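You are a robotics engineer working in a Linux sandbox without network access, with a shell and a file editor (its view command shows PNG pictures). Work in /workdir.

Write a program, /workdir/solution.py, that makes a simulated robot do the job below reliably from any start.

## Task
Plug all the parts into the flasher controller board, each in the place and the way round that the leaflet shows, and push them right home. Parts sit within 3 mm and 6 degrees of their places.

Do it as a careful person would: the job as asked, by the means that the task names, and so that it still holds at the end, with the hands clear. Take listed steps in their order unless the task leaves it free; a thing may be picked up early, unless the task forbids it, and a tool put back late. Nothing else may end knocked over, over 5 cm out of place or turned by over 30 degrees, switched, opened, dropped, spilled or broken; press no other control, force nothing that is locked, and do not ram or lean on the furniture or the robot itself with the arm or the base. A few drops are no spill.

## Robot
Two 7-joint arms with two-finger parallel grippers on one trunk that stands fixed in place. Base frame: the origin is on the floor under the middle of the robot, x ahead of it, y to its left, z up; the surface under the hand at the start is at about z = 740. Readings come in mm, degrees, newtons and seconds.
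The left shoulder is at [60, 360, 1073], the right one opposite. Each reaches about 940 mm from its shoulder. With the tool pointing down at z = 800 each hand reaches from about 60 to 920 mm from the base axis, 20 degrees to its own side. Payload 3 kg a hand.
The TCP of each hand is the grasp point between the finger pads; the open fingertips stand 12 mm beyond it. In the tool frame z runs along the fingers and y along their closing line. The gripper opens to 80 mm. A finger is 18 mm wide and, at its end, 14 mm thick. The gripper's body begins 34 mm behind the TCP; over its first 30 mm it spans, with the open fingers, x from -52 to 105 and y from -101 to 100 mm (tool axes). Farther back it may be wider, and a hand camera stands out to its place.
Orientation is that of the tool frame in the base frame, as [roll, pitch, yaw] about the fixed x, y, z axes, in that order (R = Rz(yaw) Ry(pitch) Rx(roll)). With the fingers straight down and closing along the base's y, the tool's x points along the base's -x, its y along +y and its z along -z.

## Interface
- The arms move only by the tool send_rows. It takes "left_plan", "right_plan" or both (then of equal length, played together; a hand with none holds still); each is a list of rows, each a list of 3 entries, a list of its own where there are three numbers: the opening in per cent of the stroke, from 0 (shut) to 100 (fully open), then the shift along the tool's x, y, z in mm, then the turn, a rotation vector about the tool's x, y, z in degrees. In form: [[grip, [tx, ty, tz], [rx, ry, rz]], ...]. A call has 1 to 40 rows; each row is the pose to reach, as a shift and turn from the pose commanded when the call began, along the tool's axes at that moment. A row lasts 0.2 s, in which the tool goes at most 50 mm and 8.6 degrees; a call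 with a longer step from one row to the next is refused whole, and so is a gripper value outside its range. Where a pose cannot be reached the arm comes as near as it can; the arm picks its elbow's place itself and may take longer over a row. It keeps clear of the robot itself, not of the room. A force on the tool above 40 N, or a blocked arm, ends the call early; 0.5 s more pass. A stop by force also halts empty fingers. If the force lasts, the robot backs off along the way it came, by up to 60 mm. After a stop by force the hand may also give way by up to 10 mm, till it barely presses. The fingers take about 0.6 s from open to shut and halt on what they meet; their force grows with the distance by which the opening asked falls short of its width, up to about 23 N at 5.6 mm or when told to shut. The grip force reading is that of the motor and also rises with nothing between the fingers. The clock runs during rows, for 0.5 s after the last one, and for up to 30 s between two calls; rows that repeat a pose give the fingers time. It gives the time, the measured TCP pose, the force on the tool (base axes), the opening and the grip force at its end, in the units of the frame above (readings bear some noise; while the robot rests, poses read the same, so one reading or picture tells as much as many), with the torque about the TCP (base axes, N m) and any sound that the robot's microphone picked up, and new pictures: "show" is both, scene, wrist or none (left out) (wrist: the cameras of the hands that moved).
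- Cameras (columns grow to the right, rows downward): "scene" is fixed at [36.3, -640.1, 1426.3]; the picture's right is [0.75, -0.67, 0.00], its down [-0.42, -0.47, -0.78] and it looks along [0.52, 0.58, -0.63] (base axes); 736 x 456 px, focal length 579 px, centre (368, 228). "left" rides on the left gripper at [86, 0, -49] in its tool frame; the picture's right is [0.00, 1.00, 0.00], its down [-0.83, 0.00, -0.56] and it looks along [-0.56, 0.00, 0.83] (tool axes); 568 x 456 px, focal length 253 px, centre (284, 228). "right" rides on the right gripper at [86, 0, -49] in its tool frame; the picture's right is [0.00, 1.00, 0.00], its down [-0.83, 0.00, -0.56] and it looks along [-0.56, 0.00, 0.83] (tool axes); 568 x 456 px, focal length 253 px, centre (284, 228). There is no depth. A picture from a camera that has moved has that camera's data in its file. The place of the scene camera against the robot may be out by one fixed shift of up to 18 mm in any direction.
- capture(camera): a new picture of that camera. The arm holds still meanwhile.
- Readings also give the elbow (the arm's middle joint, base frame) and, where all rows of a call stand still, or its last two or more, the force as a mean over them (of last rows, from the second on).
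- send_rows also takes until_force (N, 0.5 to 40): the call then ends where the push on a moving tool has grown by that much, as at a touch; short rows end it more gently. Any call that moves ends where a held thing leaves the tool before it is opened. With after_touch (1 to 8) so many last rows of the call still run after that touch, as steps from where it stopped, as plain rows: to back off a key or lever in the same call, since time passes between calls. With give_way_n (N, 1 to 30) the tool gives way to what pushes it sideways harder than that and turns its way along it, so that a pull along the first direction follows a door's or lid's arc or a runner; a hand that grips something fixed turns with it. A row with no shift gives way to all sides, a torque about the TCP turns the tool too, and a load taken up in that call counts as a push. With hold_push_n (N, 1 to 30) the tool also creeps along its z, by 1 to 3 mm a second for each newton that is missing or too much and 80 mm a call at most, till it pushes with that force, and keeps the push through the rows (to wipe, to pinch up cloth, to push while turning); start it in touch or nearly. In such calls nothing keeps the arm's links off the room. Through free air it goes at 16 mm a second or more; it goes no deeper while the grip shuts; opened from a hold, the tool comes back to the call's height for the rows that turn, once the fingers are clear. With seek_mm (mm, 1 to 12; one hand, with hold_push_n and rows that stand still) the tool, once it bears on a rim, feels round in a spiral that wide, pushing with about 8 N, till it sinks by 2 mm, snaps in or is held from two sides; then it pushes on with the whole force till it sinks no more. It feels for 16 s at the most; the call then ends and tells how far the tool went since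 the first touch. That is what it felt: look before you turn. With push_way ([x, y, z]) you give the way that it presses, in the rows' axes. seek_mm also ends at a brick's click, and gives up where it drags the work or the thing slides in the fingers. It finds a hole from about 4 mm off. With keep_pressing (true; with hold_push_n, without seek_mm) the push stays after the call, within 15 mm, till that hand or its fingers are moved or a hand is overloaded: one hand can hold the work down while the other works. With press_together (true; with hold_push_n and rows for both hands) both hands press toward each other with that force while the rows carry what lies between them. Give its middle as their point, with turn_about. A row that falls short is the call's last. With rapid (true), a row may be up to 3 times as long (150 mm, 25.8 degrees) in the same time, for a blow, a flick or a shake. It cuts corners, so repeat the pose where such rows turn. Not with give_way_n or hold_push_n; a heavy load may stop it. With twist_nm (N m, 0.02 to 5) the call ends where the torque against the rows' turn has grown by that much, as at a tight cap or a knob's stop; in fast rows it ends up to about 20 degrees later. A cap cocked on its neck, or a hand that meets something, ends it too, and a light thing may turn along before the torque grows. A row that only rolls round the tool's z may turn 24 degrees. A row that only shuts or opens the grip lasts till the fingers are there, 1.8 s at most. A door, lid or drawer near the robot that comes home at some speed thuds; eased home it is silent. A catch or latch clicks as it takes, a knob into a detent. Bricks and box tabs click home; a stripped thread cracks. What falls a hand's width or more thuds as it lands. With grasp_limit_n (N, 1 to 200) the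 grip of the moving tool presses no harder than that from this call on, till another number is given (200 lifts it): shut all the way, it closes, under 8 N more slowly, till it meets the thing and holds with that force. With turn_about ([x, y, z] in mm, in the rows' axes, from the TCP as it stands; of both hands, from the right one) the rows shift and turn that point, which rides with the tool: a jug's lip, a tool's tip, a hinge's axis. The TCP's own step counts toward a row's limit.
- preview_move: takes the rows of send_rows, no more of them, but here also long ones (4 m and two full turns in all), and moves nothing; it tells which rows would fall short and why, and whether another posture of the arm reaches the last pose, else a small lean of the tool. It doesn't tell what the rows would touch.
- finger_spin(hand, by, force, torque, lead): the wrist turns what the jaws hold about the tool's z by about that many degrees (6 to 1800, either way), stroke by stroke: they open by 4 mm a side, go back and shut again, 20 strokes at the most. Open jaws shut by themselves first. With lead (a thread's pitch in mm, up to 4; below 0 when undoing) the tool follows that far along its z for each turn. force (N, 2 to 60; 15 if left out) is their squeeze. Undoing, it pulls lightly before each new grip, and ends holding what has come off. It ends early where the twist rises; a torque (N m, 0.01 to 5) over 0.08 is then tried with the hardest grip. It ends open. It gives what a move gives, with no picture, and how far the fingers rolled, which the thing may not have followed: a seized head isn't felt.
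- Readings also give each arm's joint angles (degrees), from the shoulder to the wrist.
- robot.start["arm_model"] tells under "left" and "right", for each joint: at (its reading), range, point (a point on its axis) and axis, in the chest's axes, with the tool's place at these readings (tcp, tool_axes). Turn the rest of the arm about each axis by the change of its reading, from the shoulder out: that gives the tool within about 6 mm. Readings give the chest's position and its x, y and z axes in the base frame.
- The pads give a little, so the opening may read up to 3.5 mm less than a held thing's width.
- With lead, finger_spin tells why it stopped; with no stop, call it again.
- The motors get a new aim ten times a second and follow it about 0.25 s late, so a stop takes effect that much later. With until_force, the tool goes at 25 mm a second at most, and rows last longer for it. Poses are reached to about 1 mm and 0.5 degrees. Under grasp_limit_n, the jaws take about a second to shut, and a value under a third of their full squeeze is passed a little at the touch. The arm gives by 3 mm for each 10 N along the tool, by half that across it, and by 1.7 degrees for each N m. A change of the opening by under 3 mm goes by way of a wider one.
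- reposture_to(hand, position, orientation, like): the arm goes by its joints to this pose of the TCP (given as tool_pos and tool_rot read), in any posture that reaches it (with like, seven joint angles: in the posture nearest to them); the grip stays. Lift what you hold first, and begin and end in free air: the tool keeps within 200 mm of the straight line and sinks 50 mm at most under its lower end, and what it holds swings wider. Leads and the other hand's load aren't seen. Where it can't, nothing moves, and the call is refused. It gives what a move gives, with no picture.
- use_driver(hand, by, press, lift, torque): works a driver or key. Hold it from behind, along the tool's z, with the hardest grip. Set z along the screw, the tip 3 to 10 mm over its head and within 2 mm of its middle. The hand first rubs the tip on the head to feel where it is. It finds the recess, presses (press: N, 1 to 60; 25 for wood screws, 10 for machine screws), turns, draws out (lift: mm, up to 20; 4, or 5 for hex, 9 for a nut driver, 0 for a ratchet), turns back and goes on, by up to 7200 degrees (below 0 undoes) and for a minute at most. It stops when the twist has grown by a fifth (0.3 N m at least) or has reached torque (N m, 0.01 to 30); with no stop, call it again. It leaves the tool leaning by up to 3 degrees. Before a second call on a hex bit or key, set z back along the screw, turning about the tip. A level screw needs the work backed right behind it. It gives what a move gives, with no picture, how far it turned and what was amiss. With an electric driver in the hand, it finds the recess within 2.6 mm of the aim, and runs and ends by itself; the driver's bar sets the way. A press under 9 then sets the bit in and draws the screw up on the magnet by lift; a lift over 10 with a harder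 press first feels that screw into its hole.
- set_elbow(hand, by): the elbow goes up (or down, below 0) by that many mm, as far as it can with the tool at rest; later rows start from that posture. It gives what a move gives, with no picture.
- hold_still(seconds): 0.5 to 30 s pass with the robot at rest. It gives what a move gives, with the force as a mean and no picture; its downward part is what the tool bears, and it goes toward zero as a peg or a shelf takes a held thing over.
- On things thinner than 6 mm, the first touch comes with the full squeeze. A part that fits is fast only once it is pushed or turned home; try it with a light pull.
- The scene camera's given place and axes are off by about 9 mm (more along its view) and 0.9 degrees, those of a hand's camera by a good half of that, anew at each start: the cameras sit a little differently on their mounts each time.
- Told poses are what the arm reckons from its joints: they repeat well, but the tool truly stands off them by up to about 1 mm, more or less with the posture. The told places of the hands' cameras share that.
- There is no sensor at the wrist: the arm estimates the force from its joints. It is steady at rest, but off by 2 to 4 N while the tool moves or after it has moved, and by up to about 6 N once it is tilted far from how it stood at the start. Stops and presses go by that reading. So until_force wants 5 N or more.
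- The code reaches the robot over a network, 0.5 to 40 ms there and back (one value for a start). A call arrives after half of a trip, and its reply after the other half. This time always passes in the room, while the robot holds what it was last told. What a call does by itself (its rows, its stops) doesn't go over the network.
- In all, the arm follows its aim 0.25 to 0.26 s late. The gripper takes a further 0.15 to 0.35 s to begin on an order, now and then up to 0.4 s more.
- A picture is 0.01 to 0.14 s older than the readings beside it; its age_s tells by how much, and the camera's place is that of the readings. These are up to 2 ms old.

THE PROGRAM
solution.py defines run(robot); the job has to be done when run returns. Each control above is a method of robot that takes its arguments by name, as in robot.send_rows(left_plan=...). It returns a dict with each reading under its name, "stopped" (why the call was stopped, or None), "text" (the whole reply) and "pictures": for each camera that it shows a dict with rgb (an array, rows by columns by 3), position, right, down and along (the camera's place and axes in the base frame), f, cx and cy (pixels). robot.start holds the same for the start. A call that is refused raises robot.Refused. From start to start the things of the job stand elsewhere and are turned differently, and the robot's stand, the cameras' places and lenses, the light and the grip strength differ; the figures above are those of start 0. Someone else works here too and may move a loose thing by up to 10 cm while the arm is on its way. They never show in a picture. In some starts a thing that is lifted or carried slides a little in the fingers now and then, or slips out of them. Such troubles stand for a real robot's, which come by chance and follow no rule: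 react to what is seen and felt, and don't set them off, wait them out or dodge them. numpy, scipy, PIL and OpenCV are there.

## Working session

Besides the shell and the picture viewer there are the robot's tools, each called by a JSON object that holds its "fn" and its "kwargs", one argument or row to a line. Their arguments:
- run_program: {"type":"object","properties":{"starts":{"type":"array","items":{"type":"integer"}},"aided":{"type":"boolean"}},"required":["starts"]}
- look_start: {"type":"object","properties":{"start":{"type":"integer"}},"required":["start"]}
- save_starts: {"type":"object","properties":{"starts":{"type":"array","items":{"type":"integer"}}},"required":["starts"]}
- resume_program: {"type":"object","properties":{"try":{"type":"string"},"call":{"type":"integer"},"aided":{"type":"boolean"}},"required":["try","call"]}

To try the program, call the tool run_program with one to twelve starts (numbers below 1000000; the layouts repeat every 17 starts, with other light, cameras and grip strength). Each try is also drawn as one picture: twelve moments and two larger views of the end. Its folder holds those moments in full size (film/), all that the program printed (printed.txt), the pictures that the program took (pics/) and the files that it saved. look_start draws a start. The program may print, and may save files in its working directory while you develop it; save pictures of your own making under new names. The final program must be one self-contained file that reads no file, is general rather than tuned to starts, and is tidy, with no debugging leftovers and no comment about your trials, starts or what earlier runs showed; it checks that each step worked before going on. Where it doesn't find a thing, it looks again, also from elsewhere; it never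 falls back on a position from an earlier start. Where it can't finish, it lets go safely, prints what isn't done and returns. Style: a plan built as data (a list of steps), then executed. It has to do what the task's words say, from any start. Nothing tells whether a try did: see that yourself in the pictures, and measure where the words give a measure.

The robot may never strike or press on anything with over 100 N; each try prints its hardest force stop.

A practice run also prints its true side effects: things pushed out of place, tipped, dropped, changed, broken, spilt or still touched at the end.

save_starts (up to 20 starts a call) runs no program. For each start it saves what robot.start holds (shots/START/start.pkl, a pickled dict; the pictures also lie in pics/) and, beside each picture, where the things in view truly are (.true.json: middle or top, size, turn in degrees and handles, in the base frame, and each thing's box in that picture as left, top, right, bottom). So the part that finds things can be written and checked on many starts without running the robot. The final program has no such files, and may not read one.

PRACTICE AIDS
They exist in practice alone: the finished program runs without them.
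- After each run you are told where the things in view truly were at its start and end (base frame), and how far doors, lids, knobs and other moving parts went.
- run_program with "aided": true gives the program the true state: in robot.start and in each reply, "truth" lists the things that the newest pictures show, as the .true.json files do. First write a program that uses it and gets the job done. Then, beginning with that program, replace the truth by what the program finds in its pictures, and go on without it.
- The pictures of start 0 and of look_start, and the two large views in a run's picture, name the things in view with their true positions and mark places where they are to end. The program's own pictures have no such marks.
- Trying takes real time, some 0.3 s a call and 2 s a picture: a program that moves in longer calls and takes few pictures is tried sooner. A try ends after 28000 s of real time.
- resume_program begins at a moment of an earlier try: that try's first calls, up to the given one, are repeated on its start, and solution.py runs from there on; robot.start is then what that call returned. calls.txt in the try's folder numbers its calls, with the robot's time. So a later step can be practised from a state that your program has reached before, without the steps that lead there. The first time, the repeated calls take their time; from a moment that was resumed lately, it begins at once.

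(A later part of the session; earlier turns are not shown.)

```bash
cd /workdir; cat src/f_parts* src/g_arm*
```

```text
# ----------------------------------------------------------------------------------------------
# Finding parts
# ----------------------------------------------------------------------------------------------

@dataclass(eq=False)
class Part(Thing):
    """merit: how well it explains its pictures. lead: by how much it beats itself turned round.

    blades_seen: whether the yaw of a buzzer, which doesn't show from above, has been found.
    """
    kind: Kind = None
    merit: float = 0.0
    lead: float = 0.0
    blades_seen: bool = False

    @property
    def upright(self):
        return self.pose[2, 2] > 0.9

    @property
    def foot(self):
        return apply(self.pose, self.model.corners)[:, 2].min()

    def at(self, where, doubt=None):
        return replace(self, pose=where, doubt=self.doubt if doubt is None else doubt)

    def settled_on(self, level):
        return self.at(shift(0, 0, level - self.foot) @ self.pose)


def height_under(things, places):
    """The height of the topmost surface at each place."""
    depth = np.full(len(places), np.inf)
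    eyes = np.c_[np.asarray(places)[:, :2], np.full(len(places), 2000.0)]
    for thing in things:
        back = inverse(thing.pose)
        depth = np.minimum(depth, thing.model.cast(apply(back, eyes), np.tile(-back[:3, 2], (len(eyes), 1)))[0])
    return 2000 - depth


def gains(picture, pixels, others):
    """For each pixel and material, how much better (-1 to 1) it explains the pixel than the other things do.

    Also gives how far each pixel's ray is free; that is 0 where the picture shows nothing.
    """
    depth, expected, _ = cast([*others, *picture.hand], picture.eye, picture.rays(pixels))
    likely = likelihoods(sample(picture.features, pixels))
    likely[:, MATERIAL["black"]] += 0.5 * likely[:, MATERIAL["grey"]]
    usual = likely[np.arange(len(pixels)), expected]
    usual += np.where(expected == MATERIAL["bench"], 0.3 * likely[:, MATERIAL["shadow"]], 0)
    floor = likely[:, MATERIAL["unknown"], None]
    hidden = (expected == MATERIAL["unknown"]) | ~picture.inside(pixels)
    return (likely - usual[:, None]) / (likely + usual[:, None] + floor), np.where(hidden, 0, depth)


def window_about(picture, point, radius, cells):
    steps = np.linspace(-1, 1, cells) * radius * picture.scale(point) * picture.obliquity(point)
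    return picture.project(point) + np.stack(np.meshgrid(steps, steps), -1)


def agreement(part, pictures, others):
    """How well (up to 1) the part explains its pixels, less for its colour spilling over its outline."""
    score, area, body = 0.0, 60.0, MATERIAL[part.kind.colour]
    for picture in pictures:
        pixels = window_about(picture, part.centre, part.model.radius + 5, 44).reshape(-1, 2)
        gain, free = gains(picture, pixels, others)
        depth, material, _ = cast([part], picture.eye, picture.rays(pixels))
        shown, covered = depth < free + 1, np.uint8(material >= 0).reshape(44, 44)
        rim = (cv2.dilate(covered, np.ones((9, 9))) > cv2.dilate(covered, np.ones((3, 3)))).ravel() & (free > 0)
        score += np.maximum(gain[shown, material[shown]], gain[shown, body]).sum() - gain[rim, body].clip(0).sum()
        area += shown.sum()
    return score / area


def marks_shown(part, pictures, others):
    """The evidence, up to 1 a picture and mark, for or against screws, stripe or chip being where they should."""
    evidence, body = 0.0, MATERIAL[part.kind.colour]
    for picture in pictures:
        window = window_about(picture, part.centre, part.model.radius, 64)
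        pixels, seen = window.reshape(-1, 2), picture.inside(window.reshape(-1, 2))
        depth, material, normal = cast([part], picture.eye, picture.rays(pixels))
        seen &= depth < cast([*others, *picture.hand], picture.eye, picture.rays(pixels))[0]
        seen &= cv2.erode(np.uint8(seen).reshape(64, 64), np.ones((3, 3))).ravel() > 0
        features = sample(picture.features, pixels)
        for number in set(material[seen]) - {body, MATERIAL["brass"]}:
            marked = seen & (material == number)
            plain = seen & (material == body) & (normal @ unit(normal[marked].mean(0)) > 0.7)
            if plain.sum() > 10:
                way = CLASS_MEANS[number] - CLASS_MEANS[body]
                strength = (features[marked].mean(0) - np.median(features[plain], axis=0)) @ way / (way @ way)
                area = marked.sum() * np.sum((window[0, 1] - window[0, 0]) ** 2)
                evidence += min(area / 40, 1) * np.clip(strength / 0.12 - 1, -1, 1)
    return evidence


def resting_poses(kind, rest, picture, pixel, others):
    """The poses in which a part could rest like that with its middle on a pixel's ray, each with its doubt."""
    level, around = others[0].pose[2, 3], np.array([(0, 0, 0), (7, 0, 0), (-7, 0, 0), (0, 7, 0), (0, -7, 0)])
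    rise, result = apply(rest, kind.model.centre)[2], []
    span = 360 // max(len(kind.turns), 2) if abs(rest[2, 2]) > 0.99 else 360
    for support, tolerance in ((0, 1), (PLATE_HEIGHT, 1), (HOLDER_HEIGHT, 1), (BOARD_HEIGHT, 1), (BOARD_HEIGHT + 11, 4)):
        for sunk in {0, rest[2, 3] * (rest[2, 2] > 0.99 and support in (HOLDER_HEIGHT, BOARD_HEIGHT + 11))}:
            place = picture.on_level(pixel, level + support - sunk + rise) - rise * Z
            if np.abs(height_under(others, place + around) - level - support).min() < tolerance:
                doubt = (4, 4, 4, 12, 12, 12) if support > 20 else (4, 4, 0.3, 4, 4, 12) if sunk else (4, 4, 0.1, 0.5, 0.5, 12)
                result += [(shift(place) @ turn(Z, yaw) @ rest, doubt) for yaw in range(0, span, 15)]
    return result


def likely_poses(kind, picture, pixel, others):
    """For each way of resting, the two poses that best explain the picture about a pixel, as parts."""
    cells, slack, chosen = 26, 8, []
    middle = picture.on_level(pixel, others[0].pose[2, 3] + 15)
    wide = window_about(picture, middle, 1.1 * kind.model.radius * (cells + 2 * slack) / cells, cells + 2 * slack)
    gain, free = gains(picture, wide.reshape(-1, 2), others)
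    gain = np.where(free > np.linalg.norm(middle - picture.eye) - 45, gain[:, MATERIAL[kind.colour]] + 0.2, 0)
    shifted = np.lib.stride_tricks.sliding_window_view(gain.reshape(wide.shape[:2]), (cells, cells))
    rays = picture.rays(wide[slack:-slack, slack:-slack].reshape(-1, 2))
    for rest in kind.rests:
        poses = resting_poses(kind, rest, picture, pixel, others)
        if not poses:
            continue
        backs = np.array([inverse(where) for where, _ in poses])
        eyes = np.repeat(backs[:, :3, :3] @ picture.eye + backs[:, :3, 3], len(rays), axis=0)
        met = kind.model.cast(eyes, (rays @ backs[:, :3, :3].transpose(0, 2, 1)).reshape(-1, 3))[1]
        drawn = kind.model.materials[met].reshape(len(poses), -1) == MATERIAL[kind.colour]
        scores, first = drawn @ shifted.reshape(-1, cells * cells).T, len(chosen)
        for number in np.argsort(-scores.max(1)):
            where, sigmas = poses[number]
            if len(chosen) < first + 2 and all(np.linalg.norm(step_between(where, part.pose)[3:]) > 35
                                               or abs(where[2, 3] - part.pose[2, 3]) > 4 for part in chosen[first:]):
                row, column = divmod(scores[number].argmax(), 2 * slack + 1)
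                centre = apply(where, kind.model.centre)
                moved = picture.on_level(pixel + wide[row, column] - wide[slack, slack], centre[2])
                where = shift(moved - centre) @ where
                chosen.append(Part(kind.model, where, doubt_of(where, sigmas, shift(moved)), kind))
    return chosen


def best_views(part, pictures, others, count=3):
    """The pictures that show a part unhidden and largest."""
    rated, corners = [], apply(part.pose, part.model.corners)
    points = part.centre + np.array([(0, 0, 4), (9, 0, 4), (-9, 0, 4), (0, 9, 4), (0, -9, 4)])
    for picture in pictures:
        pixels, seen = seen_at(picture, points)
        if seen.sum() >= 3:
            seen &= cast(others, picture.eye, picture.rays(pixels))[0] > np.linalg.norm(part.centre - picture.eye) - 15
            area = cv2.contourArea(cv2.convexHull(np.float32(picture.project(corners))))
            rated.append((seen.mean() ** 2 * area / picture.obliquity(part.centre) ** 2, picture))
    return [picture for rating, picture in sorted(rated, key=lambda pair: -pair[0])[:count] if rating > 30]


def oddness(part):
    """What counts against a way of resting that is seldom found: on its head, or on a narrow side."""
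    return 0.08 if part.pose[2, 2] < -0.7 else 0.04 if abs(part.pose[2, 0]) > 0.7 > part.pose[2, 2] else 0.0


def rated(part, pictures, others):
    """The part with its merit; turned half round if its marks and outline speak for that."""
    half_turn = turn(Z, 180)
    rivals = [part]
    if len(part.kind.turns) == 1:
        rivals.append(part.at(part.pose @ half_turn, adjoint(half_turn) @ part.doubt @ adjoint(half_turn).T))
    marks = np.array([marks_shown(rival, pictures, others) for rival in rivals])
    outline = np.array([edge_support(rival, pictures, others) for rival in rivals])
    support = marks + 4 * outline
    support[0] += min(part.lead, 1)
    best = np.argmax(support)
    merit = 0.5 * agreement(rivals[best], pictures, others) + 0.75 * outline[best] - oddness(part)
    return replace(rivals[best], merit=merit + 0.12 * np.clip(marks[best] / len(pictures), -1, 1), lead=np.ptp(support))


def fitted(guess, pictures, others):
    """The part fitted to pictures and rated."""
    reach = np.clip(3 * max(picture.scale(guess.centre) for picture in pictures), 3, 7)
    return rated(fit(guess, pictures, others, (reach, 0.6 * reach, 2, 1.5)), pictures, others)


def patches(picture, colour, others):
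    """Part-sized patches of a colour that the other things don't account for: worth, pixel and place."""
    pixels = np.stack(np.meshgrid(*(np.arange(0.5, side, 2) for side in picture.size)), -1)
    number, marked = MATERIAL[colour], np.zeros(pixels.shape[:2], np.uint8)
    possible = picture.coarse_shares[..., [number] + [MATERIAL["grey"]] * (colour == "black")].sum(-1) > 0.15
    gain, free = gains(picture, pixels[possible], others)
    marked[possible] = (gain[:, number] > 0.5) & (free > 0) & (free < 600)
    marked = cv2.morphologyEx(cv2.morphologyEx(marked, cv2.MORPH_OPEN, np.ones((2, 2)), anchor=(0, 0)),
                              cv2.MORPH_CLOSE, np.ones((3, 3)))
    _, _, stats, middles = cv2.connectedComponentsWithStats(marked)
    result = []
    for (*_, width, height, area), middle in zip(stats[1:], 2 * middles[1:] + 2.5):
        place = picture.on_level(middle, others[0].pose[2, 3] + 15)
        to_mm = 2 / picture.scale(place)
        if 50 < area * to_mm ** 2 < 3500 and max(width, height) * to_mm < 110:
            result.append((area / picture.obliquity(place) ** 5, middle, place))
    return result


def best_part(guesses, pictures, others):
    """The guess that fits the pictures best, or None."""
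    viewed = [(guess, best_views(guess, pictures, others)) for guess in guesses]
    ranked = sorted(((agreement(guess, views, others) - 2 * oddness(guess), guess, views)
                     for guess, views in viewed if views), key=lambda row: -row[0])
    rivals = [(fitted(guess, views, others), guess, views) for rating, guess, views in ranked[:5]
              if rating > max(ranked[0][0] - 0.35, 0.05)]
    best, guess, views = max(rivals, key=lambda rival: rival[0].merit, default=(None,) * 3)
    if best is None or best.merit < 0.3:
        return None
    doubt = adjoint(inverse(best.pose) @ guess.pose)
    again = replace(best, doubt=doubt @ guess.doubt @ doubt.T, lead=0.0)
    return fitted(again, best_views(best, pictures, others, 4) or views, others)


def find_parts(kinds, pictures, others, wanted):
    """Parts of these kinds, best first, at places that wanted(place) accepts; others[0] is the bench."""
    found = []
    for colour in dict.fromkeys(kind.colour for kind in kinds):
        known, tried = others + [part for part in found if part.merit > 0.55], []
        leads = [(picture, *patch) for picture in pictures for patch in patches(picture, colour, known)]
        for picture, _, pixel, place in sorted(leads, key=lambda lead: -lead[1]):
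            sure = [part for part in found if part.merit > 0.55]
            explained = any(np.linalg.norm(np.cross(part.centre - picture.eye, picture.rays(pixel)))
                            < 0.8 * part.model.radius for part in sure if part.kind.colour == colour)
            tries = 5 if any(np.linalg.norm(place - part.centre) < 20 for part in found) else 2
            if explained or not wanted(place) or sum(np.linalg.norm(place - old) < 15 for old in tried) >= tries:
                continue
            tried.append(place)
            best = best_part([guess for kind in KINDS if kind.colour == colour
                              for guess in likely_poses(kind, picture, pixel, others + sure)], pictures, others + sure)
            if best and best.merit > 0.35:
                same = [part for part in found if np.linalg.norm(part.centre - best.centre) < 15]
                if all(part.merit < best.merit for part in same):
                    found = [part for part in found if part not in same] + [best]
    return sorted((part for part in found if part.kind in kinds), key=lambda part: -part.merit)


BLADE_YAWS = np.arange(0, 180, 2.0)


def blade_evidence(buzzer, picture, others):
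    """For each of the yaws, how well its blades account for the upright edges seen under a standing buzzer."""
    foot = buzzer.pose[:3, 3] - 4 * Z
    steps = np.arange(-10, 10.1, 0.2) * picture.scale(foot)
    pixels = picture.project(foot) + np.stack(np.meshgrid(steps, steps[10:-10:2]), -1)
    rays, blur = picture.rays(pixels.reshape(-1, 2)), 0.8 / (steps[1] - steps[0])
    free = cast([*others, *picture.hand], picture.eye, rays)[0] > np.linalg.norm(foot - picture.eye) - 9
    free &= ~np.isin(cast([buzzer], picture.eye, rays)[1], [MATERIAL["white"], MATERIAL["black"]])
    free = cv2.erode(np.uint8(free).reshape(pixels.shape[:2]), np.ones((5, 7))) > 0
    image = cv2.GaussianBlur(np.log(sample(picture.colours, pixels) + 8), (0, 0), blur / 2)
    slopes = np.array([np.gradient(np.roll(image, by, axis=1), axis=1)[free] for by in range(-2, 3)])
    evidence = np.zeros(len(BLADE_YAWS))
    for number, yaw in enumerate(BLADE_YAWS if free.sum() > 300 else []):
        back = inverse(shift(buzzer.pose[:3, 3]) @ turn(Z, yaw))
        _, met, normal = buzzer.model.cast(apply(back, picture.eye), rays @ back[:3, :3].T)
        faces = [np.float32((met == solid) & (np.abs(normal[:, 0]) > least)).reshape(free.shape)
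                 for solid in (2, 3) for least in (-1, 0.7)]
        faces = np.array([np.gradient(cv2.GaussianBlur(face, (0, 0), blur, sigmaY=blur / 2), axis=1)[free] for face in faces])
        shares = faces @ slopes
        explained = np.sum(shares * np.linalg.solve(faces @ faces.T + np.diag([0.01, 0.05] * 2), shares), axis=(1, 2))
        evidence[number] = -np.log(1 - explained.max() / np.sum(slopes[2] ** 2) * 0.9)
    return evidence


# ----------------------------------------------------------------------------------------------
# The arms
# ----------------------------------------------------------------------------------------------

class Trouble(Exception):
    """A step didn't work as planned."""


FULL_OPENING = 80.0
FINGERTIP = 12.0
CAMERA_PLACE = (86, 0, -49)
PAD_OUTLINE = np.float32([(9, -6), (9, FINGERTIP), (-9, FINGERTIP), (-9, -6)])
HAND_BODY = (Boxes.spanning((-22, 22, -102, 102, -42, -34), (-32, 32, -102, 102, -126, -40),
                            (-52, -28, -16, 16, -86, -46), (-50, 50, -50, 50, -270, -126))
             + Boxes.spanning((-26, 0, -15, 15, -26, 0), (-90, -26, -9, 9, -22, 2)).at(shift(99, 0, -49) @ turn(Y, -34)))
TRUNK = Boxes.spanning((-200, 150, -220, 220, 0, 1500))
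LINK_RADIUS = 62.0
READY_HEIGHT = 1000.0
PARKED_JOINTS = (-30, -26, 0, 148, 0, 58, -30)
# Ways to hold the upper arm, the most natural first: where it leans to, from the arm's plane, and how far.
LEANS = ((0, 0), (-40, 25), (40, 25), (-40, -25), (40, -25), (-75, 40), (75, 40), (-75, -40), (75, -40))


@functools.lru_cache(maxsize=None)
def finger_boxes(opening):
    slices = ((9, 0, 14, -7, FINGERTIP), (10.5, 2, 21, -14, -3), (10.5, 2, 28, -34, -14))
    return Boxes.spanning(*((-x, x, *sorted((side * (opening / 2 + inner), side * (opening / 2 + outer))), low, high)
                            for x, inner, outer, low, high in slices for side in (-1, 1)))


def glide(start, end, swing=None, step=45.0, angle=8.0):
    """Poses from one to another, easing in and out; swing is the change of yaw, the short way if None."""
    swing = wrap(tool_yaw(end) - tool_yaw(start)) if swing is None else swing
    travel, rest = end[:3, 3] - start[:3, 3], rotation_vector(inverse(turn(Z, swing) @ start) @ end)
    count = math.ceil(max(np.linalg.norm(travel) / step, math.hypot(swing, np.linalg.norm(rest)) / angle) - 0.001)
    speeds = np.r_[0.5, np.ones(count - 1), 0.5] if count else []
    return [pose(rotation_by(Z * swing * share) @ start[:3, :3] @ rotation_by(rest * share), start[:3, 3] + travel * share)
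            for share in np.cumsum(speeds) / count]


def raised(tool, height):
    return shift(0, 0, height) @ tool


class Linkage:
    """An arm's joints, to tell ahead how it will follow a path. Each row of joint angles is one posture."""

    def __init__(self, model, chest):
        self.rest, self.limits = np.array(model["at"]), np.array(model["range"])
        self.limits[3, 0] = 22
        points, axes = apply(chest, [*model["point"], model["tcp"]]), unit(np.array(model["axis"]) @ chest[:3, :3].T)
        self.shoulder, self.spans, self.axes = points[0], np.diff(points, axis=0), axes
        self.crosses = np.cross(np.eye(3), axes[:, None])
        self.tool_axes = chest[:3, :3] @ Rotation.from_matrix(np.transpose(model["tool_axes"])).as_matrix()

    def posed(self, joints):
        """The tool's axes, a point on each joint's axis followed by the TCP, and the joints' axes."""
        angles = np.radians(joints - self.rest)[..., None, None]
        turns = np.eye(3) + np.sin(angles) * self.crosses + (1 - np.cos(angles)) * (self.crosses @ self.crosses)
        rotations = np.stack(list(itertools.accumulate(turns.swapaxes(0, 1), np.matmul)), axis=1)
        spans, axes = (np.einsum("nkij,kj->nki", rotations, vectors) for vectors in (self.spans, self.axes))
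        points = self.shoulder + np.insert(spans.cumsum(1), 0, 0, axis=1)
        return rotations[:, -1] @ self.tool_axes, points, axes

    def solve(self, joints, target, rounds):
        """Takes postures to a pose with the least turning of the joints, as the arm does. Tells which got there."""
        for _ in range(rounds):
            rotation, points, axes = self.posed(joints)
            miss = np.c_[(target[:3, 3] - points[:, -1]) / 1000, np.cross(rotation, target[:3, :3], axis=-2).sum(-1) / 2]
            slopes = np.dstack([np.cross(axes, points[:, -1:] - points[:, :-1]) / 1000, axes])
            step = slopes @ np.linalg.solve(slopes.swapaxes(1, 2) @ slopes + 1e-6 * np.eye(6), miss[..., None])
            joints = joints + np.degrees(step[..., 0]).clip(-25, 25)
        return joints, np.abs(miss).max(1) < 0.002

    def spare(self, joints):
        """How far each posture is from the end of a joint's range."""
        return np.minimum(joints - self.limits[:, 0], self.limits[:, 1] - joints).min(1)

    def links(self, joints):
        """The middles of balls that cover the forearm and the wrist."""
        points = self.posed(joints)[1]
        return np.linspace(points[:, 3], points[:, 4], 5, axis=1)[:, 2:]


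@dataclass(eq=False)
class Camera:
    """A hand's camera: its told and its true pose on the tool, and its colour cast."""
    told: np.ndarray
    mount: np.ndarray
    tint: np.ndarray = 1.0
    pad_point: np.ndarray = None


def told_pose(shot):
    axes = np.transpose([shot["right"], shot["down"], shot["along"]])
    return pose(Rotation.from_matrix(axes).as_matrix(), shot["position"])


@dataclass(eq=False)
class Load:
    """A part in a hand, its pose in the tool's axes; the width at which it was pinched, and the tool's pose then."""
    part: Part
    width: float
    pick: np.ndarray

    def tool_for(self, goal):
        return goal @ inverse(self.part.pose)


class Arm:
    """One arm. reading is the robot's latest reply, which both arms share."""

    def __init__(self, robot, name, reading):
        self.robot, self.name, self.reading = robot, name, reading
        self.side = 1 if name == "left" else -1
        chest = pose(np.transpose(reading["chest axes"]), reading["chest position"])
        self.linkage = Linkage(robot.start["arm_model"][name], chest)
        self.camera = Camera(*[inverse(self.tool) @ told_pose(robot.start["pictures"][name])] * 2)
        self.opening, self.load, self.sounds = FULL_OPENING, None, ""
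        self.parking = tool_pose((400, 560 * self.side, 1050))
        self.keep_out = Boxes.spanning((150, 520, *about(-560 * self.side, 260), 1020, 1700))

    @property
    def tool(self):
        rotation = Rotation.from_euler("xyz", self.reading[f"{self.name}_tool_rot"], degrees=True)
        return pose(rotation.as_matrix(), self.reading[f"{self.name}_tool_pos"])

    @property
    def joints(self):
        return np.array(self.reading[f"{self.name}_joint angles"])

    @property
    def width(self):
        return self.reading[f"{self.name}_width"]

    @property
    def fingers(self):
        """The boxes of the fingers and of what they hold, in the tool's axes."""
        return finger_boxes(round(max(self.opening, self.width))) + (self.load.part.boxes if self.load else Boxes())

    @property
    def held(self):
        """The part in the hand, as it stands in the room."""
        return self.load.part.at(self.tool @ self.load.part.pose)

    @property
    def lost_load(self):
        return self.width < min(self.load.width - 2.5, 1.0)

    def reaches(self, tool):
        """Whether the wrist, which lies to one side of the tool's axis, would be within the arm's length."""
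        x, y, z = apply(inverse(tool), self.linkage.shoulder)
        return math.hypot(math.hypot(x, y) - 88, z + 207) < 716

    def ready_for(self, tool):
        """The pose, high over the bench, from which the hand sets out for another and to which it goes back."""
        return tool_pose((500, self.side * np.clip(self.side * tool[1, 3], 60, 400), READY_HEIGHT), tool_yaw(tool))

    def postures_at(self, tool):
        """Postures with the fingers pointing about down at a pose, the most natural first."""
        heading = -self.side * bearing(tool[:3, 3] - self.linkage.shoulder)
        roll = wrap(heading + self.side * tool_yaw(tool) + 45) - 45
        guesses = [(heading + way, lean, -way, 120, 0, 60, roll + turns) for turns in (0, -360, 360) for way, lean in LEANS
                   if abs(roll + turns + 45) < 215]
        joints, reached = self.linkage.solve(np.array(guesses), tool, 8)
        return joints[reached & (self.linkage.spare(joints) > 8)]

    def call(self, control, **arguments):
        """One call of the robot's. Gives why it stopped, or None."""
        try:
            reply = control(**arguments)
        except self.robot.Refused as refusal:
            raise Trouble(f"a move was refused: {refusal}") from refusal
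        self.reading.update(reply)
        self.sounds += str(reply.get("heard", ""))
        return reply["stopped"]

    def send(self, poses, **options):
        """Takes the tool through poses in one call."""
        steps, grip = [step_between(self.tool, where).tolist() for where in poses], 100 * self.opening / FULL_OPENING
        return self.call(self.robot.send_rows, **{f"{self.name}_plan": [[grip, step[:3], step[3:]] for step in steps]}, **options)

    def reposture(self, tool, joints):
        """Goes to a pose by the joints, which undoes the drift that they gather from move to move."""
        orientation = Rotation.from_matrix(tool[:3, :3]).as_euler("xyz", degrees=True)
        if self.call(self.robot.reposture_to, hand=self.name, position=tool[:3, 3].tolist(),
                     orientation=orientation.tolist(), like=[float(angle) for angle in joints]):
            raise Trouble(f"the {self.name} arm was held up")

    def move(self, path):
        """Goes along a path in free air."""
        while path:
            turned = np.array([np.linalg.norm(step_between(self.tool, where)[3:]) for where in path[:40]])
            count = len(turned) if turned.max() < 165 else int(np.argmax(turned >= 165))
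            stopped, end = self.send(path[:count]), path[count - 1]
            if not stopped and 3 < distance(self.tool, end) < 20:
                stopped = self.send(glide(self.tool, end))
            if stopped or distance(self.tool, end) > 6:
                raise Trouble(f"the {self.name} arm was held up: {stopped or 'out of reach'}")
            path = path[count:]

    def move_to(self, target):
        """Goes straight to a pose close by."""
        self.move(glide(self.tool, target, step=20, angle=5))

    def feel(self, target, force, slowly=4.0):
        """Goes up or down to a pose, the last stretch slowly. Tells whether it met that force on the way."""
        before = raised(target, np.clip(self.tool[2, 3] - target[2, 3], -slowly, slowly))
        path = glide(self.tool, before, step=5, angle=2) + glide(before, target, step=1.2)
        return self.send(path[:40] or [target], until_force=force) is not None

    def seek(self, force, radius):
        """Feels round for the hole under what it holds, and pushes down into it."""
        self.send([self.tool] * 2, hold_push_n=force, seek_mm=radius, push_way=(-self.tool[2, :3]).tolist())

    def grip(self, opening):
        self.opening = float(np.clip(opening, 0, FULL_OPENING))
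        if self.send([self.tool] * 2):
            self.send([self.tool] * 2)

    def picture(self):
        shot = self.robot.capture(camera=self.name)["pictures"][self.name]
        return Picture(shot, self.camera, told_pose(shot) @ inverse(self.camera.told), self.width)
```

```bash
cd /workdir; cat src/h_plan*
```

```text
# ----------------------------------------------------------------------------------------------
# Planning how a part is taken and put
# ----------------------------------------------------------------------------------------------

HOVER = 50.0
RELEASE = 6.0
EASY_REACH = 560.0
PLAIN_TILTS = (-30, -15, 0, 15, 30)
SKEWS = (-30, -20, -10, 10, 20, 30)
TIPPING_TILTS = (-44, -40, -36, -33, -30, -27, 38, 42, 45, 48, 50, 52, 55, 58)


@dataclass(eq=False)
class Scene:
    """What is known to be on the bench.

    placed: the kind of part in each socket that is done. free: the cells where a part may be set down.
    """
    board: Thing
    placed: dict
    fittings: list = field(default_factory=list)
    loose: list = field(default_factory=list)
    clutter: Boxes = field(default_factory=Boxes)
    free: np.ndarray = None

    def __post_init__(self):
        self.level = self.board.pose[2, 3] - BOARD_HEIGHT
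        self.bench = Thing(BENCH, shift(0, 0, self.level))

    def board_shows_in(self, picture):
        corners = apply(self.board.pose, list(itertools.product((-80, 80), (-40, 40), [0])))
        return picture.inside(picture.project(corners)).all()

    def home(self, socket):
        return self.board.pose @ shift(SOCKETS[socket][0])

    def things(self, *left_out):
        placed = [Part(kind.model, self.home(socket), kind=kind) for socket, kind in self.placed.items()]
        return [thing for thing in (self.bench, self.board, *self.fittings, *placed, *self.loose) if thing not in left_out]

    def obstacles(self, *left_out):
        """The boxes of everything but the bench itself."""
        return sum((thing.boxes for thing in self.things(self.bench, *left_out)), self.clutter + TRUNK)

    def spots(self, near, obstacles):
        """Roomy places on the bare bench, well apart, those in easy reach and near a point first."""
        inland = cv2.distanceTransform(np.pad(np.uint8(self.free), 1), cv2.DIST_L2, 3)[1:-1, 1:-1] * CELL
        places = CELLS[::2, ::2][inland[::2, ::2] > 60]
        places = np.c_[places, np.full(len(places), self.level)]
        room = obstacles.distances(places + 10 * Z).min(1)
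        costs = np.hypot(1.5 * (places[:, 0] - EASY_REACH), places[:, 1] - near[1]) - 5 * np.minimum(room, 70)
        chosen = []
        for number in np.argsort(costs):
            if len(chosen) < 7 and room[number] > 38 and all(math.dist(places[number], other) > 80 for other in chosen):
                chosen.append(places[number])
        return chosen


@dataclass(eq=False)
class Grasp:
    """A way to take a part.

    pick: the tool's pose. held: the part's pose in the tool's axes once it is pinched.
    span: the room that the part takes between the open fingers. grounded: whether they go down till they touch.
    """
    hold: Hold
    pick: np.ndarray
    held: np.ndarray
    span: float
    grounded: bool
    worth: float
    opening: float = 0.0

    @property
    def width(self):
        return self.hold.size[1]


@dataclass(eq=False)
class Move:
    """A part's way to a goal pose: into its socket, or to a spot from which that is easier."""
    arm: Arm
    grasp: Grasp
    goal: np.ndarray
    plugs_in: bool
    course: "Course" = None


def pinched(held, hold):
    """A part's pose in the tool's axes, squared up and centred as the closing fingers leave it."""
    frame = held @ hold.frame
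    axis = frame[:3, 1] * np.sign(frame[1, 1])
    squaring = turn(unit(np.cross(axis, Y)), angle_between(axis, Y))
    return shift(frame[:3, 3] * (1, 0, 1)) @ squaring @ shift(-frame[:3, 3]) @ held


def grasps_of(part, tilts, skews=(0,), holds=None):
    """All ways to pinch a part where it lies, with the fingers closing level; askew, they turn it as they shut."""
    corners = apply(part.pose, part.model.corners)
    for hold, half_turn, skew in itertools.product(holds or part.kind.holds, (0, 180), skews):
        frame = part.pose @ hold.frame
        if abs(frame[2, 1]) > 0.3:
            continue
        yaw = bearing(frame[:3, 1]) - 90 + half_turn + skew
        level = inverse(shift(frame[:3, 3]) @ turn(Z, yaw))
        box = apply(level @ frame, list(itertools.product(*zip(-hold.size / 2, hold.size / 2))))
        beyond = np.abs(apply(inverse(frame), corners)[:, 1]) > hold.size[1] / 2 + 3
        floor = (corners[beyond, 2].max() if beyond.any() else corners[:, 2].min()) - frame[2, 3]
        face, across = cv2.convexHull(np.float32(box[:, ::2])), apply(level, corners[~beyond])[:, 1]
        span, aside, slant = np.ptp(across), (across.min() + across.max()) / 2, abs(skew) / 15 + 3 * abs(frame[2, 1])
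        depths = np.arange(max(floor + 0.3, box[:, 2].min() - 2), box[:, 2].max() - 2, 2.0)[::-1][:8]
        for tilt in tilts:
            pad = apply(tool_pose((0, 0, 0), 0, tilt), np.insert(PAD_OUTLINE, 1, 0, axis=1))[:, ::2]
            lean = math.sin(math.radians(tilt))
            for depth, along in itertools.product(depths, np.arange(-3, 13.1, 2) * np.sign(lean) if tilt else (0,)):
                offset = np.array([along, depth - pad[:, 1].min()])
                area, patch = cv2.intersectConvexConvex(np.float32(pad + offset), face)
                if area > 0.2 * min(cv2.contourArea(face), 180):
                    pick = inverse(level) @ tool_pose((offset[0], aside, offset[1]), 0, tilt)
                    middle = apply(inverse(level @ part.pose), np.insert(patch.mean(axis=(0, 1)), 1, 0))
                    worth = 2 * math.log(min(area, 170)) - 0.15 * math.hypot(*middle[:2]) - slant
                    yield Grasp(hold, pick, pinched(inverse(pick) @ part.pose, hold), span, depth < floor + 1, worth)


def comfort(tool, fingers, obstacles, level):
    """How roomy and easy a pose of the hand is; minus infinity where it would touch something."""
    tilt, body, fingers = tool_tilt(tool), HAND_BODY.at(tool), fingers.at(tool)
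    over_bench, tips_over_bench = body.lowest - level, fingers.lowest - level
    if over_bench < 2.5 or tips_over_bench < -0.6:
        return -np.inf
    finger_gap = fingers.gap(obstacles, 5)
    body_gap = min(body.gap(obstacles, 14), over_bench) if finger_gap > 0.9 else 0
    if body_gap < 2.5:
        return -np.inf
    return math.log(finger_gap) + math.log(body_gap) + 0.1 * min(tips_over_bench, 4) - abs(tilt) / 50


def has_room(tool, fingers, scene):
    """Whether the hand would touch nothing at a pose."""
    hand = (HAND_BODY + fingers).at(tool)
    return hand.lowest > scene.level - 4 and hand.gap(scene.obstacles()) > -1.5


def awkwardness(arm, tool):
    """What counts against an arm for a pose: reaching across, and turning its wrist far."""
    yaw = wrap(tool_yaw(tool) + 65 * arm.side) - 65 * arm.side
    return max(60 - arm.side * tool[1, 3], 0) / 200 + (abs(yaw + 20 * arm.side) / 150) ** 2


def hover_over(tool):
    return raised(tool, HOVER)


def routes(start, goal, boxes, obstacles):
    """Paths that go up, across and down with boxes that ride with the tool kept clear; the lowest first."""
    short = wrap(tool_yaw(goal) - tool_yaw(start))
    margin = min(15, *(max(boxes.at(where).gap(obstacles), 3) + 4 for where in (start, goal)))
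    swings = [short] + [short - math.copysign(360, short)] * (abs(short) > 30)
    for level in min(start[2, 3], goal[2, 3]) + np.array([0, 25, 55, 100, 160, 230]):
        above, over = (raised(where, max(level - where[2, 3], 0)) for where in (start, goal))
        for swing, upright in itertools.product(swings, (False, True)):
            halfway = tool_pose((above + over)[:3, 3] / 2, tool_yaw(start) + swing / 2)
            legs = [(above, halfway, swing / 2), (halfway, over, swing / 2)] if upright else [(above, over, swing)]
            across = [where for leg in legs for where in glide(*leg)]
            if all(boxes.at(where).gap(obstacles) >= margin for where in across):
                yield [where for leg in (glide(start, above), across, glide(over, goal)) for where in leg + leg[-1:]]


@dataclass(eq=False)
class Course:
    """A hand's path, with the postures in which its arm gets through, as they are first and last; false if none.

    caution: 1 for a plan, which needs something to spare, and 0 for a move that is about to be made.
    """
    arm: Arm
    obstacles: Boxes
    level: float
    path: list
    first: np.ndarray
    last: np.ndarray
    caution: int

    @classmethod
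    def from_here(cls, arm, scene, left_out=None):
        joints = arm.joints[None]
        return cls(arm, scene.obstacles(left_out) + arm.keep_out, scene.level, [arm.tool], joints, joints, 0)

    @classmethod
    def afresh(cls, arm, scene, tool, left_out=None):
        """Begins at the ready pose for another pose, in any posture."""
        joints = arm.postures_at(arm.ready_for(tool))
        return cls(arm, scene.obstacles(left_out) + arm.keep_out, scene.level, [arm.ready_for(tool)], joints, joints, 1)

    def __bool__(self):
        return len(self.first) > 0

    def along(self, path):
        """Keeps the postures that reach all along a path, whip no joint round and keep the links clear."""
        linkage, first, last = self.arm.linkage, self.first, self.last
        for target in path:
            joints, good = linkage.solve(last, target, 3)
            links = linkage.links(joints)
            room = np.minimum(self.obstacles.distances(links).min(1).reshape(-1, 3), links[..., 2] - self.level).min(1)
            good &= (np.abs(joints - last).max(1) < 26 - 3 * self.caution) & (linkage.spare(joints) > 2 + 4 * self.caution)
            good &= room > LINK_RADIUS + 8 * self.caution
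            first, last = first[good], joints[good]
            if not good.any():
                break
        return replace(self, path=self.path + path, first=first, last=last)

    def to(self, goal, carried, dip=0.0):
        """Goes on to a pose with the fingers and what they hold, so that the tool can go down by dip from there."""
        dive = glide(goal, raised(goal, -dip))
        for path in itertools.islice(routes(self.path[-1], goal, HAND_BODY + carried, self.obstacles), 8 * bool(self)):
            further = self.along(path + dive + dive[::-1] + [goal])
            if further:
                return replace(further, path=self.path + path)
        return replace(self, first=self.first[:0], last=self.last[:0])

    def over(self, tool, carried):
        return self.to(hover_over(tool), carried, HOVER)

    def away(self, carried):
        return self.to(self.arm.ready_for(self.path[-1]), carried)


class Planner:
    """Finds the next move for one part."""

    def __init__(self, scene, arms, part, socket, tried):
        self.scene, self.arms, self.part, self.tried = scene, arms, part, tried
        self.left_out, self.obstacles, self.level = part, scene.obstacles(part), scene.level
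        self.homes = [scene.home(socket) @ turn(Z, yaw) for yaw in part.kind.turns]
        self.visited = {}

    def near(self, where):
        return self.obstacles.within(where[:3, 3], 330)

    def picks(self, grasps):
        """The grasps for which there is room, with the opening to come with; the best of each direction."""
        best, around = {}, self.near(self.part.pose)
        for grasp in sorted(grasps, key=lambda grasp: -grasp.worth):
            key = round(tool_yaw(grasp.pick)), round(tool_tilt(grasp.pick))
            record = best[key].worth if key in best else -np.inf
            if grasp.worth + 6 <= record or not any(arm.reaches(grasp.pick) for arm in self.arms):
                continue
            rating, margin = max((comfort(grasp.pick, finger_boxes(round(grasp.span + 2 * margin)), around, self.level)
                                  + math.log(margin), margin) for margin in (2, 4.5))
            rating -= 2 * sum(np.abs(step_between(grasp.pick, pick)).max() < 10 for pick in self.tried
                              if distance(grasp.pick, pick) < 10)
            if grasp.worth + rating > record:
                best[key] = replace(grasp, worth=grasp.worth + rating, opening=grasp.span + 2 * margin)
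        return list(best.values())

    def put_comfort(self, grasp, goal, around):
        put = goal @ inverse(grasp.held)
        fingers = finger_boxes(round(grasp.width)) + finger_boxes(round(grasp.width + RELEASE))
        return comfort(put, fingers, around, self.level) if -48 < tool_tilt(put) < 66 and abs(put[2, 1]) < 0.1 else -np.inf

    def first_leg(self, arm, grasp):
        """The course up to where the part is taken."""
        key = arm.name, grasp.pick.tobytes()
        if key not in self.visited:
            course = Course.afresh(arm, self.scene, grasp.pick, self.left_out)
            self.visited[key] = course.over(grasp.pick, finger_boxes(round(grasp.opening)))
        return self.visited[key]

    def works(self, move):
        """Gives a move its course to the part, on to the goal and away; tells whether there is one."""
        fingers = finger_boxes(round(move.grasp.width))
        carried = fingers + self.part.model.boxes.at(move.grasp.held)
        course = self.first_leg(move.arm, move.grasp)
        move.course = course.over(move.goal @ inverse(move.grasp.held), carried).away(fingers)
        return bool(move.course)

    def ranked(self, options, plugs_in):
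        """Moves for pairs of grasp and goal with their ratings, the best first."""
        rated_moves = [(rating - awkwardness(arm, grasp.pick) - awkwardness(arm, goal @ inverse(grasp.held)),
                        Move(arm, grasp, goal, plugs_in))
                       for rating, grasp, goal in options if rating > -np.inf for arm in self.arms
                       if arm.reaches(grasp.pick) and arm.reaches(goal @ inverse(grasp.held))]
        return [move for _, move in sorted(rated_moves, key=lambda pair: -pair[0])]

    def direct(self):
        """The best move that takes the part straight into its socket, or None."""
        if self.part.kind is BUZZER and not self.part.blades_seen:
            return None
        around = self.near(self.homes[0])
        for tilts in ((0,), (-30, -15, 15, 30)) if self.part.upright else (TIPPING_TILTS,):
            options = []
            for home in self.homes[:2] if len(self.homes) < 3 else self.homes[::3]:
                grasps = [replace(grasp, worth=grasp.worth + self.put_comfort(grasp, home, around))
                          for grasp in grasps_of(self.part, tilts)]
                options += [(grasp.worth, grasp, home) for grasp in self.picks(grasps)]
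            move = next(filter(self.works, self.ranked(options, True)[:12]), None)
            if move:
                return move
        return None

    def to_spots(self, rest, *ways):
        """Moves that work and that set the part down in the open, resting like that; the best first."""
        flat, options, tried = shift(0, 0, self.level) @ rest, [], []
        grasps = [replace(grasp, worth=grasp.worth + self.put_comfort(grasp, flat, Boxes()))
                  for grasp in grasps_of(self.part, *ways)]
        grasps = (grasp for grasp in sorted(self.picks(grasps), key=lambda grasp: -grasp.worth)[:30]
                  if any(arm.reaches(grasp.pick) and self.first_leg(arm, grasp) for arm in self.arms))
        grasps = list(itertools.islice(grasps, 8))
        spots = self.scene.spots((self.part.centre + 2 * self.homes[0][:3, 3]) / 3, self.obstacles) if grasps else []
        for number, spot in enumerate(spots):
            around = self.near(shift(spot))
            for goal in (shift(spot) @ turn(Z, yaw) @ rest for yaw in range(0, 360, 45)):
                options += [(grasp.worth + self.put_comfort(grasp, goal, around) - 0.2 * number, grasp, goal)
                            for grasp in grasps]
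        for move in self.ranked(options, False):
            like_it = sum(1 + (move.goal is other.goal) for other in tried if np.allclose(move.goal[:3, :3], other.goal[:3, :3]))
            if like_it < 1 + len(tried) // 6 and len(tried) < 36 and self.first_leg(move.arm, move.grasp):
                tried.append(move)
                if self.works(move):
                    yield move

    def on_a_side(self):
        """Moves that tip the part on to a side; the hand has to stay a little higher than the part comes to lie."""
        sides = [rest for rest in self.part.kind.rests if abs(rest[2, 2]) < 0.5]
        return itertools.chain.from_iterable(self.to_spots(raised(rest, 4), TIPPING_TILTS) for rest in sides)

    def turning_over(self):
        """Moves that bring the part a quarter turn nearer to standing on the bench."""
        if self.part.pose[2, 2] < -0.5:
            return self.on_a_side()
        stands = self.part.kind.stands and not self.part.upright
        return self.to_spots(self.part.kind.rests[0], TIPPING_TILTS) if stands else iter(())

    def shifting(self):
        """Moves that bring the part into the open, resting as it does if it can."""
        if self.part.upright and not self.part.kind.stands:
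            return self.on_a_side()
        as_it_lies = max(self.part.kind.rests, key=lambda rest: rest[2, :3] @ self.part.pose[2, :3])
        ways = [((0,), None), (SKEWS, None), ((0, *SKEWS), [self.part.kind.lengthwise])]
        return itertools.chain.from_iterable(self.to_spots(as_it_lies, PLAIN_TILTS, *way) for way in ways)

    def leads_on(self, move):
        """Whether the part could be turned over or plugged in from where a move leaves it."""
        later = copy.copy(self)
        later.part = self.part.at(move.goal).settled_on(self.level)
        later.part.blades_seen = later.part.upright
        return any(later.turning_over()) or bool(later.direct())

    def next_move(self):
        """The first move of the shortest way into the socket, or else any move; None if there is none."""
        turns, spare_turns = itertools.tee(itertools.islice(self.turning_over(), 12))
        shifts, spare_shifts = itertools.tee(itertools.islice(self.shifting(), 20))
        return (next(filter(self.leads_on, turns), None) or self.direct()
                or next(itertools.chain(filter(self.leads_on, shifts), spare_turns, spare_shifts), None))
```

```bash
cd /workdir; cat src/i_look*
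```

```text
# ----------------------------------------------------------------------------------------------
# Looking over the bench
# ----------------------------------------------------------------------------------------------

# A camera's places about a point on the bench, for the left arm: ahead, to the left, height, yaw and tilt.
TOUR = ((-110, 290, 280, 0, 34), (0, 290, 270, 0, 12), (0, 140, 270, 0, 12), (-110, 130, 280, 0, 34),
        (-110, -10, 240, 0, 25), (-60, 110, 200, -60, 10))
CLOSE_VIEWS = ((-30, 0, 200, 0, 25), (-95, 25, 155, -15, 0), (-15, 80, 165, -80, 8))
# The hand's poses for seeing under a buzzer, the best first: tilt, height, and how far back it stays.
PEEKS = ((-30, 28, 0), (-30, 28, 40), (-20, 20, 40), (-10, 15, 80), (-30, 42, 20))
PEEK_OPENING = 50
WORK_AREA = (420, 270)
SURE = 0.5


class NoWay(Trouble):
    """An arm can't get to a pose."""


class BoardMoved(Trouble):
    """The board isn't where it was found."""


def camera_at(position, yaw, tilt):
    """The tool's pose that puts its camera at a place."""
    return shift(position - apply(tool_pose((0, 0, 0), yaw, tilt), CAMERA_PLACE)) @ tool_pose((0, 0, 0), yaw, tilt)


def loosened(part, sigmas):
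    """The thing as a guess, with deviations along the base's axes about its middle."""
    if getattr(part, "kind", None) in (KNOB, BUZZER) and part.upright:
        sigmas = (*sigmas[:5], 0.01)
    return replace(part, doubt=doubt_of(part.pose, sigmas, shift(part.centre)))


class Workplace:
    """The two arms, of which one works while the other is parked, and what they have seen.

    leads: places where a part that is missing is likeliest to be.
    """

    def __init__(self, robot, needed):
        reading = dict(robot.start)
        self.arms = [Arm(robot, name, reading) for name in ("left", "right")]
        self.needed, self.scene, self.leads = needed, None, []

    def withdraw(self, arm):
        """Takes a hand up to its ready pose, or else straight up."""
        if self.scene and arm.tool[2, 3] < READY_HEIGHT - 10:
            course = Course.from_here(arm, self.scene).away(arm.fingers)
            arm.move(course.path[1:] if course else glide(arm.tool, raised(arm.tool, 130)))

    def park(self, *arms):
        for arm in arms:
            if distance(arm.tool, arm.parking) > 20:
                self.withdraw(arm)
                arm.reposture(arm.parking, PARKED_JOINTS)

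    def switch_to(self, arm):
        self.park(self.arms[self.arms[0] is arm])

    def set_out(self, course):
        """Brings an arm into the posture in which a course begins; by way of the parking pose if need be."""
        arm = course.arm
        self.switch_to(arm)
        self.withdraw(arm)
        try:
            arm.reposture(course.path[0], course.first[0])
        except Trouble:
            self.park(arm)
            arm.reposture(course.path[0], course.first[0])

    def go(self, arm, goal, dip=0.0, left_out=None):
        """Takes a hand to a pose through free air, in another posture if need be."""
        self.switch_to(arm)
        course = Course.from_here(arm, self.scene, left_out).to(goal, arm.fingers, dip)
        if not course:
            course = Course.afresh(arm, self.scene, goal, left_out).to(goal, arm.fingers, dip)
            if not course:
                raise NoWay(f"the {arm.name} arm has no way there")
            self.set_out(course)
        arm.move(course.path[1:])

    def go_over(self, arm, tool, left_out=None):
        self.go(arm, hover_over(tool), HOVER, left_out)

    def views_about(self, arm, point, views):
        """Pictures of a point from those of the camera's places that the hand can get to."""
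        arm.opening, foot, pictures = FULL_OPENING, np.r_[point[:2], self.scene.level], []
        for ahead, aside, height, yaw, tilt in views:
            with contextlib.suppress(NoWay):
                self.go(arm, camera_at(foot + (ahead, aside * arm.side, height), yaw * arm.side, tilt))
                pictures.append(arm.picture())
        return pictures

    def views_of(self, arm, point):
        """Pictures of a point under a hand, as they are asked for: from where it is, then from either side."""
        yaw, tilt = tool_yaw(arm.tool), np.clip(tool_tilt(arm.tool), -30, 10)
        yield arm.picture()
        for swing in (40, -40):
            course = Course.from_here(arm, self.scene).to(tool_pose(point + 70 * Z, yaw + swing, tilt), arm.fingers)
            if course:
                arm.move(course.path[1:])
                yield arm.picture()

    def best_visit(self, rated_tools, fingers, arms):
        """The best arm and pose among rated poses, with room and reach taken into account; or None."""
        obstacles = self.scene.obstacles()
        roomy = [(rating + comfort(tool, fingers, obstacles, self.scene.level), tool) for rating, tool in rated_tools]
        options = sorted(((rating - awkwardness(arm, tool), arm, tool) for rating, tool in roomy for arm in arms
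                          if rating > -np.inf and arm.reaches(tool)), key=lambda option: -option[0])
        return next(((arm, tool) for _, arm, tool in options[:40]
                     if Course.afresh(arm, self.scene, tool).over(tool, fingers)), None)

    def first_look(self):
        """Finds the board from high up, and gives the pictures."""
        for ahead, aside, height, tilt in ((520, 260, 1200, 25), (400, 200, 1150, 10), (560, 200, 1150, 34)):
            pictures = []
            for arm in self.arms:
                tool = camera_at((ahead, aside * arm.side, height), 0, tilt)
                self.withdraw(arm)
                arm.reposture(tool, arm.postures_at(tool)[0])
                if arm.opening < FULL_OPENING:
                    arm.grip(FULL_OPENING)
                pictures.append(arm.picture())
            board = next(filter(None, map(find_board, pictures)), None)
            if board:
                self.scene = Scene(board, self.scene.placed if self.scene else {})
                for picture in pictures:
                    picture.camera.tint = tint_of(picture, board)
                    picture.develop()
                self.scene.fittings = find_fittings(pictures, board, self.scene.bench)
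                return pictures
        raise Trouble("the board is nowhere to be seen")

    def survey(self):
        """Calibrates the cameras and finds what is on the bench."""
        pictures = self.first_look()
        for arm in self.arms:
            pictures += self.views_about(arm, self.scene.board.pose[:3, 3], TOUR)
        yaws = bearing(self.scene.board.pose[:3, 0]) + np.arange(-4, 5, 2)
        sightings = [(picture, inverse(picture.pose) @ board.pose, board.doubt) for picture in pictures
                     if self.scene.board_shows_in(picture) for board in [find_board(picture, yaws)] if board]
        if len(sightings) < 3:
            raise Trouble("the board shows in too few pictures")
        calibrate(sightings)
        for arm in self.arms:
            centre_on_pads(arm.camera, pictures)
        self.scene = Scene(Thing(BOARD, calibrate(sightings)), self.scene.placed)
        self.take_stock(pictures)
        self.search()

    def take_stock(self, pictures):
        scene = self.scene
        scene.fittings = find_fittings(pictures, scene.board, scene.bench)
        self.leads = self.look_for_missing(pictures)
        solid = [thing for thing in scene.things(scene.bench) if thing.model is not TAPE]
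        scene.clutter, scene.free = map_clutter(pictures, scene.bench, solid)

    def in_work_area(self, place):
        return np.all(np.abs(apply(inverse(self.scene.board.pose), place)[:2]) < WORK_AREA)

    def note(self, part, instead_of=None):
        """Enters a part in the scene."""
        scene = self.scene
        scene.loose = [other for other in scene.loose if other is not instead_of] + [part]
        scene.clutter = scene.clutter.only(scene.clutter.distances(part.centre)[0] > part.model.radius + CELL)
        return part

    def forget(self, part):
        self.scene.loose = [other for other in self.scene.loose if other is not part]

    def missing(self):
        """The kinds of which fewer parts are known than needed."""
        known = [*self.scene.placed.values(), *(part.kind for part in self.scene.loose)]
        return [kind for kind in KINDS if known.count(kind) < self.needed.count(kind)]

    def look_for_missing(self, pictures):
        """Enters the missing parts that the pictures show, and gives the places where they leave doubt."""
        found = find_parts(self.missing(), pictures, self.scene.things(), self.in_work_area)
        for part in found:
            if part.merit > SURE and part.kind in self.missing():
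                self.note(part)
        return [part.centre for part in found if part.merit <= SURE]

    def search(self):
        """Looks for the missing parts from close by: at the leads, on the holders, then all over."""
        places = [*self.leads, *(thing.centre for thing in self.scene.fittings if thing.model is HOLDER)]
        grid = apply(self.scene.board.pose, list(itertools.product((-330, -110, 110, 330), (-170, 0, 160), [0])))
        self.leads = []
        for place in places + sorted(grid, key=lambda place: np.linalg.norm(place - [*places, grid[0]][0])):
            if self.missing():
                self.look_for_missing(self.views_about(self.arms[int(place[1] < 0)], place, CLOSE_VIEWS))

    def look_at(self, arm, part):
        """Checks that a part under a hand lies where it should, and gives it as seen from there."""
        pictures, others = [], self.scene.things(part)
        for picture in self.views_of(arm, part.centre):
            pictures.append(picture)
            seen = fitted(loosened(part, (2.5, 2.5, 0.5, 1, 1, 4)), pictures, others)
            if not 0.3 < seen.merit < 0.62:
                break
        if seen.merit < SURE - 0.05:
            self.forget(part)
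            self.leads.append(part.centre)
            raise Trouble("it isn't where it was")
        if len(pictures) > 1:
            self.go(arm, pictures[0].tool, HOVER)
        seen.blades_seen &= np.linalg.norm(seen.centre - part.centre) < 3.5
        return self.note(seen, instead_of=part)

    def registered(self, picture, others):
        """The picture with its hand's pose corrected by where it shows the board."""
        board, around = self.scene.board, [*self.scene.things(self.scene.board), *others]
        found = fit(loosened(board, (2, 2, 2, 0.3, 0.3, 0.5)), [picture], around, (7, 4, 2, 1.5))
        if edge_support(found, [picture], around) < 0.2:
            raise BoardMoved("the board isn't where it was")
        return picture.taken_from(board.pose @ inverse(found.pose) @ picture.tool)

    def peeks(self, buzzer, taken, yaw):
        """Rated poses with a clear sight of a buzzer's blades, new in direction and best at a slant to that yaw."""
        others, foot = self.scene.things(buzzer), np.r_[buzzer.centre[:2], buzzer.foot]
        for (rank, (tilt, height, back)), way in itertools.product(enumerate(PEEKS), range(0, 360, 15)):
            tool = shift(foot + height * Z) @ turn(Z, way) @ tool_pose((-back, 0, 0), 0, tilt)
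            sight = foot + 2 * Z - apply(tool, CAMERA_PLACE)
            clear = cast(others, apply(tool, CAMERA_PLACE), unit(sight)[None])[0][0] > np.linalg.norm(sight)
            if clear and all(abs(wrap(way - tool_yaw(other))) > 20 for other in taken):
                slant = abs(abs(wrap(2 * (way - yaw))) / 2 - 30) if taken else 0
                yield -0.7 * rank - slant / 20 - (abs(wrap(way - tool_yaw(taken[-1]))) / 150 if taken else 0), tool

    def find_blades(self, buzzer):
        """Looks under a standing buzzer from several sides, and gives it with its yaw if that shows."""
        evidence, taken, margin = np.zeros(len(BLADE_YAWS)), [], 0.0
        while len(taken) < 5 and (len(taken) < 2 or margin < 0.3):
            peeks = self.peeks(buzzer, taken, BLADE_YAWS[evidence.argmax()])
            found = self.best_visit(peeks, finger_boxes(PEEK_OPENING), self.arms)
            if not found:
                break
            arm, tool = found
            arm.opening = PEEK_OPENING
            self.go_over(arm, tool)
            before, buzzer = buzzer, self.look_at(arm, buzzer)
            if np.linalg.norm(buzzer.centre - before.centre) > 5:
                raise Trouble("it has been moved")
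            if arm.feel(tool, 8, slowly=0):
                raise Trouble("the hand met something")
            picture, others = arm.picture(), self.scene.things(buzzer)
            arm.move_to(hover_over(tool))
            evidence += blade_evidence(fit(loosened(buzzer, (1.5, 1.5, 0.5, 0.5, 0.5, 0)), [picture], others), picture, others)
            taken.append(tool)
            margin = evidence.max() - evidence[np.abs(wrap(2 * (BLADE_YAWS - BLADE_YAWS[evidence.argmax()]))) > 18].max()
        where = shift(buzzer.pose[:3, 3]) @ turn(Z, BLADE_YAWS[evidence.argmax()])
        return self.note(replace(buzzer, pose=where, blades_seen=margin > (0.12 if len(taken) > 1 else 0.3)), instead_of=buzzer)
```

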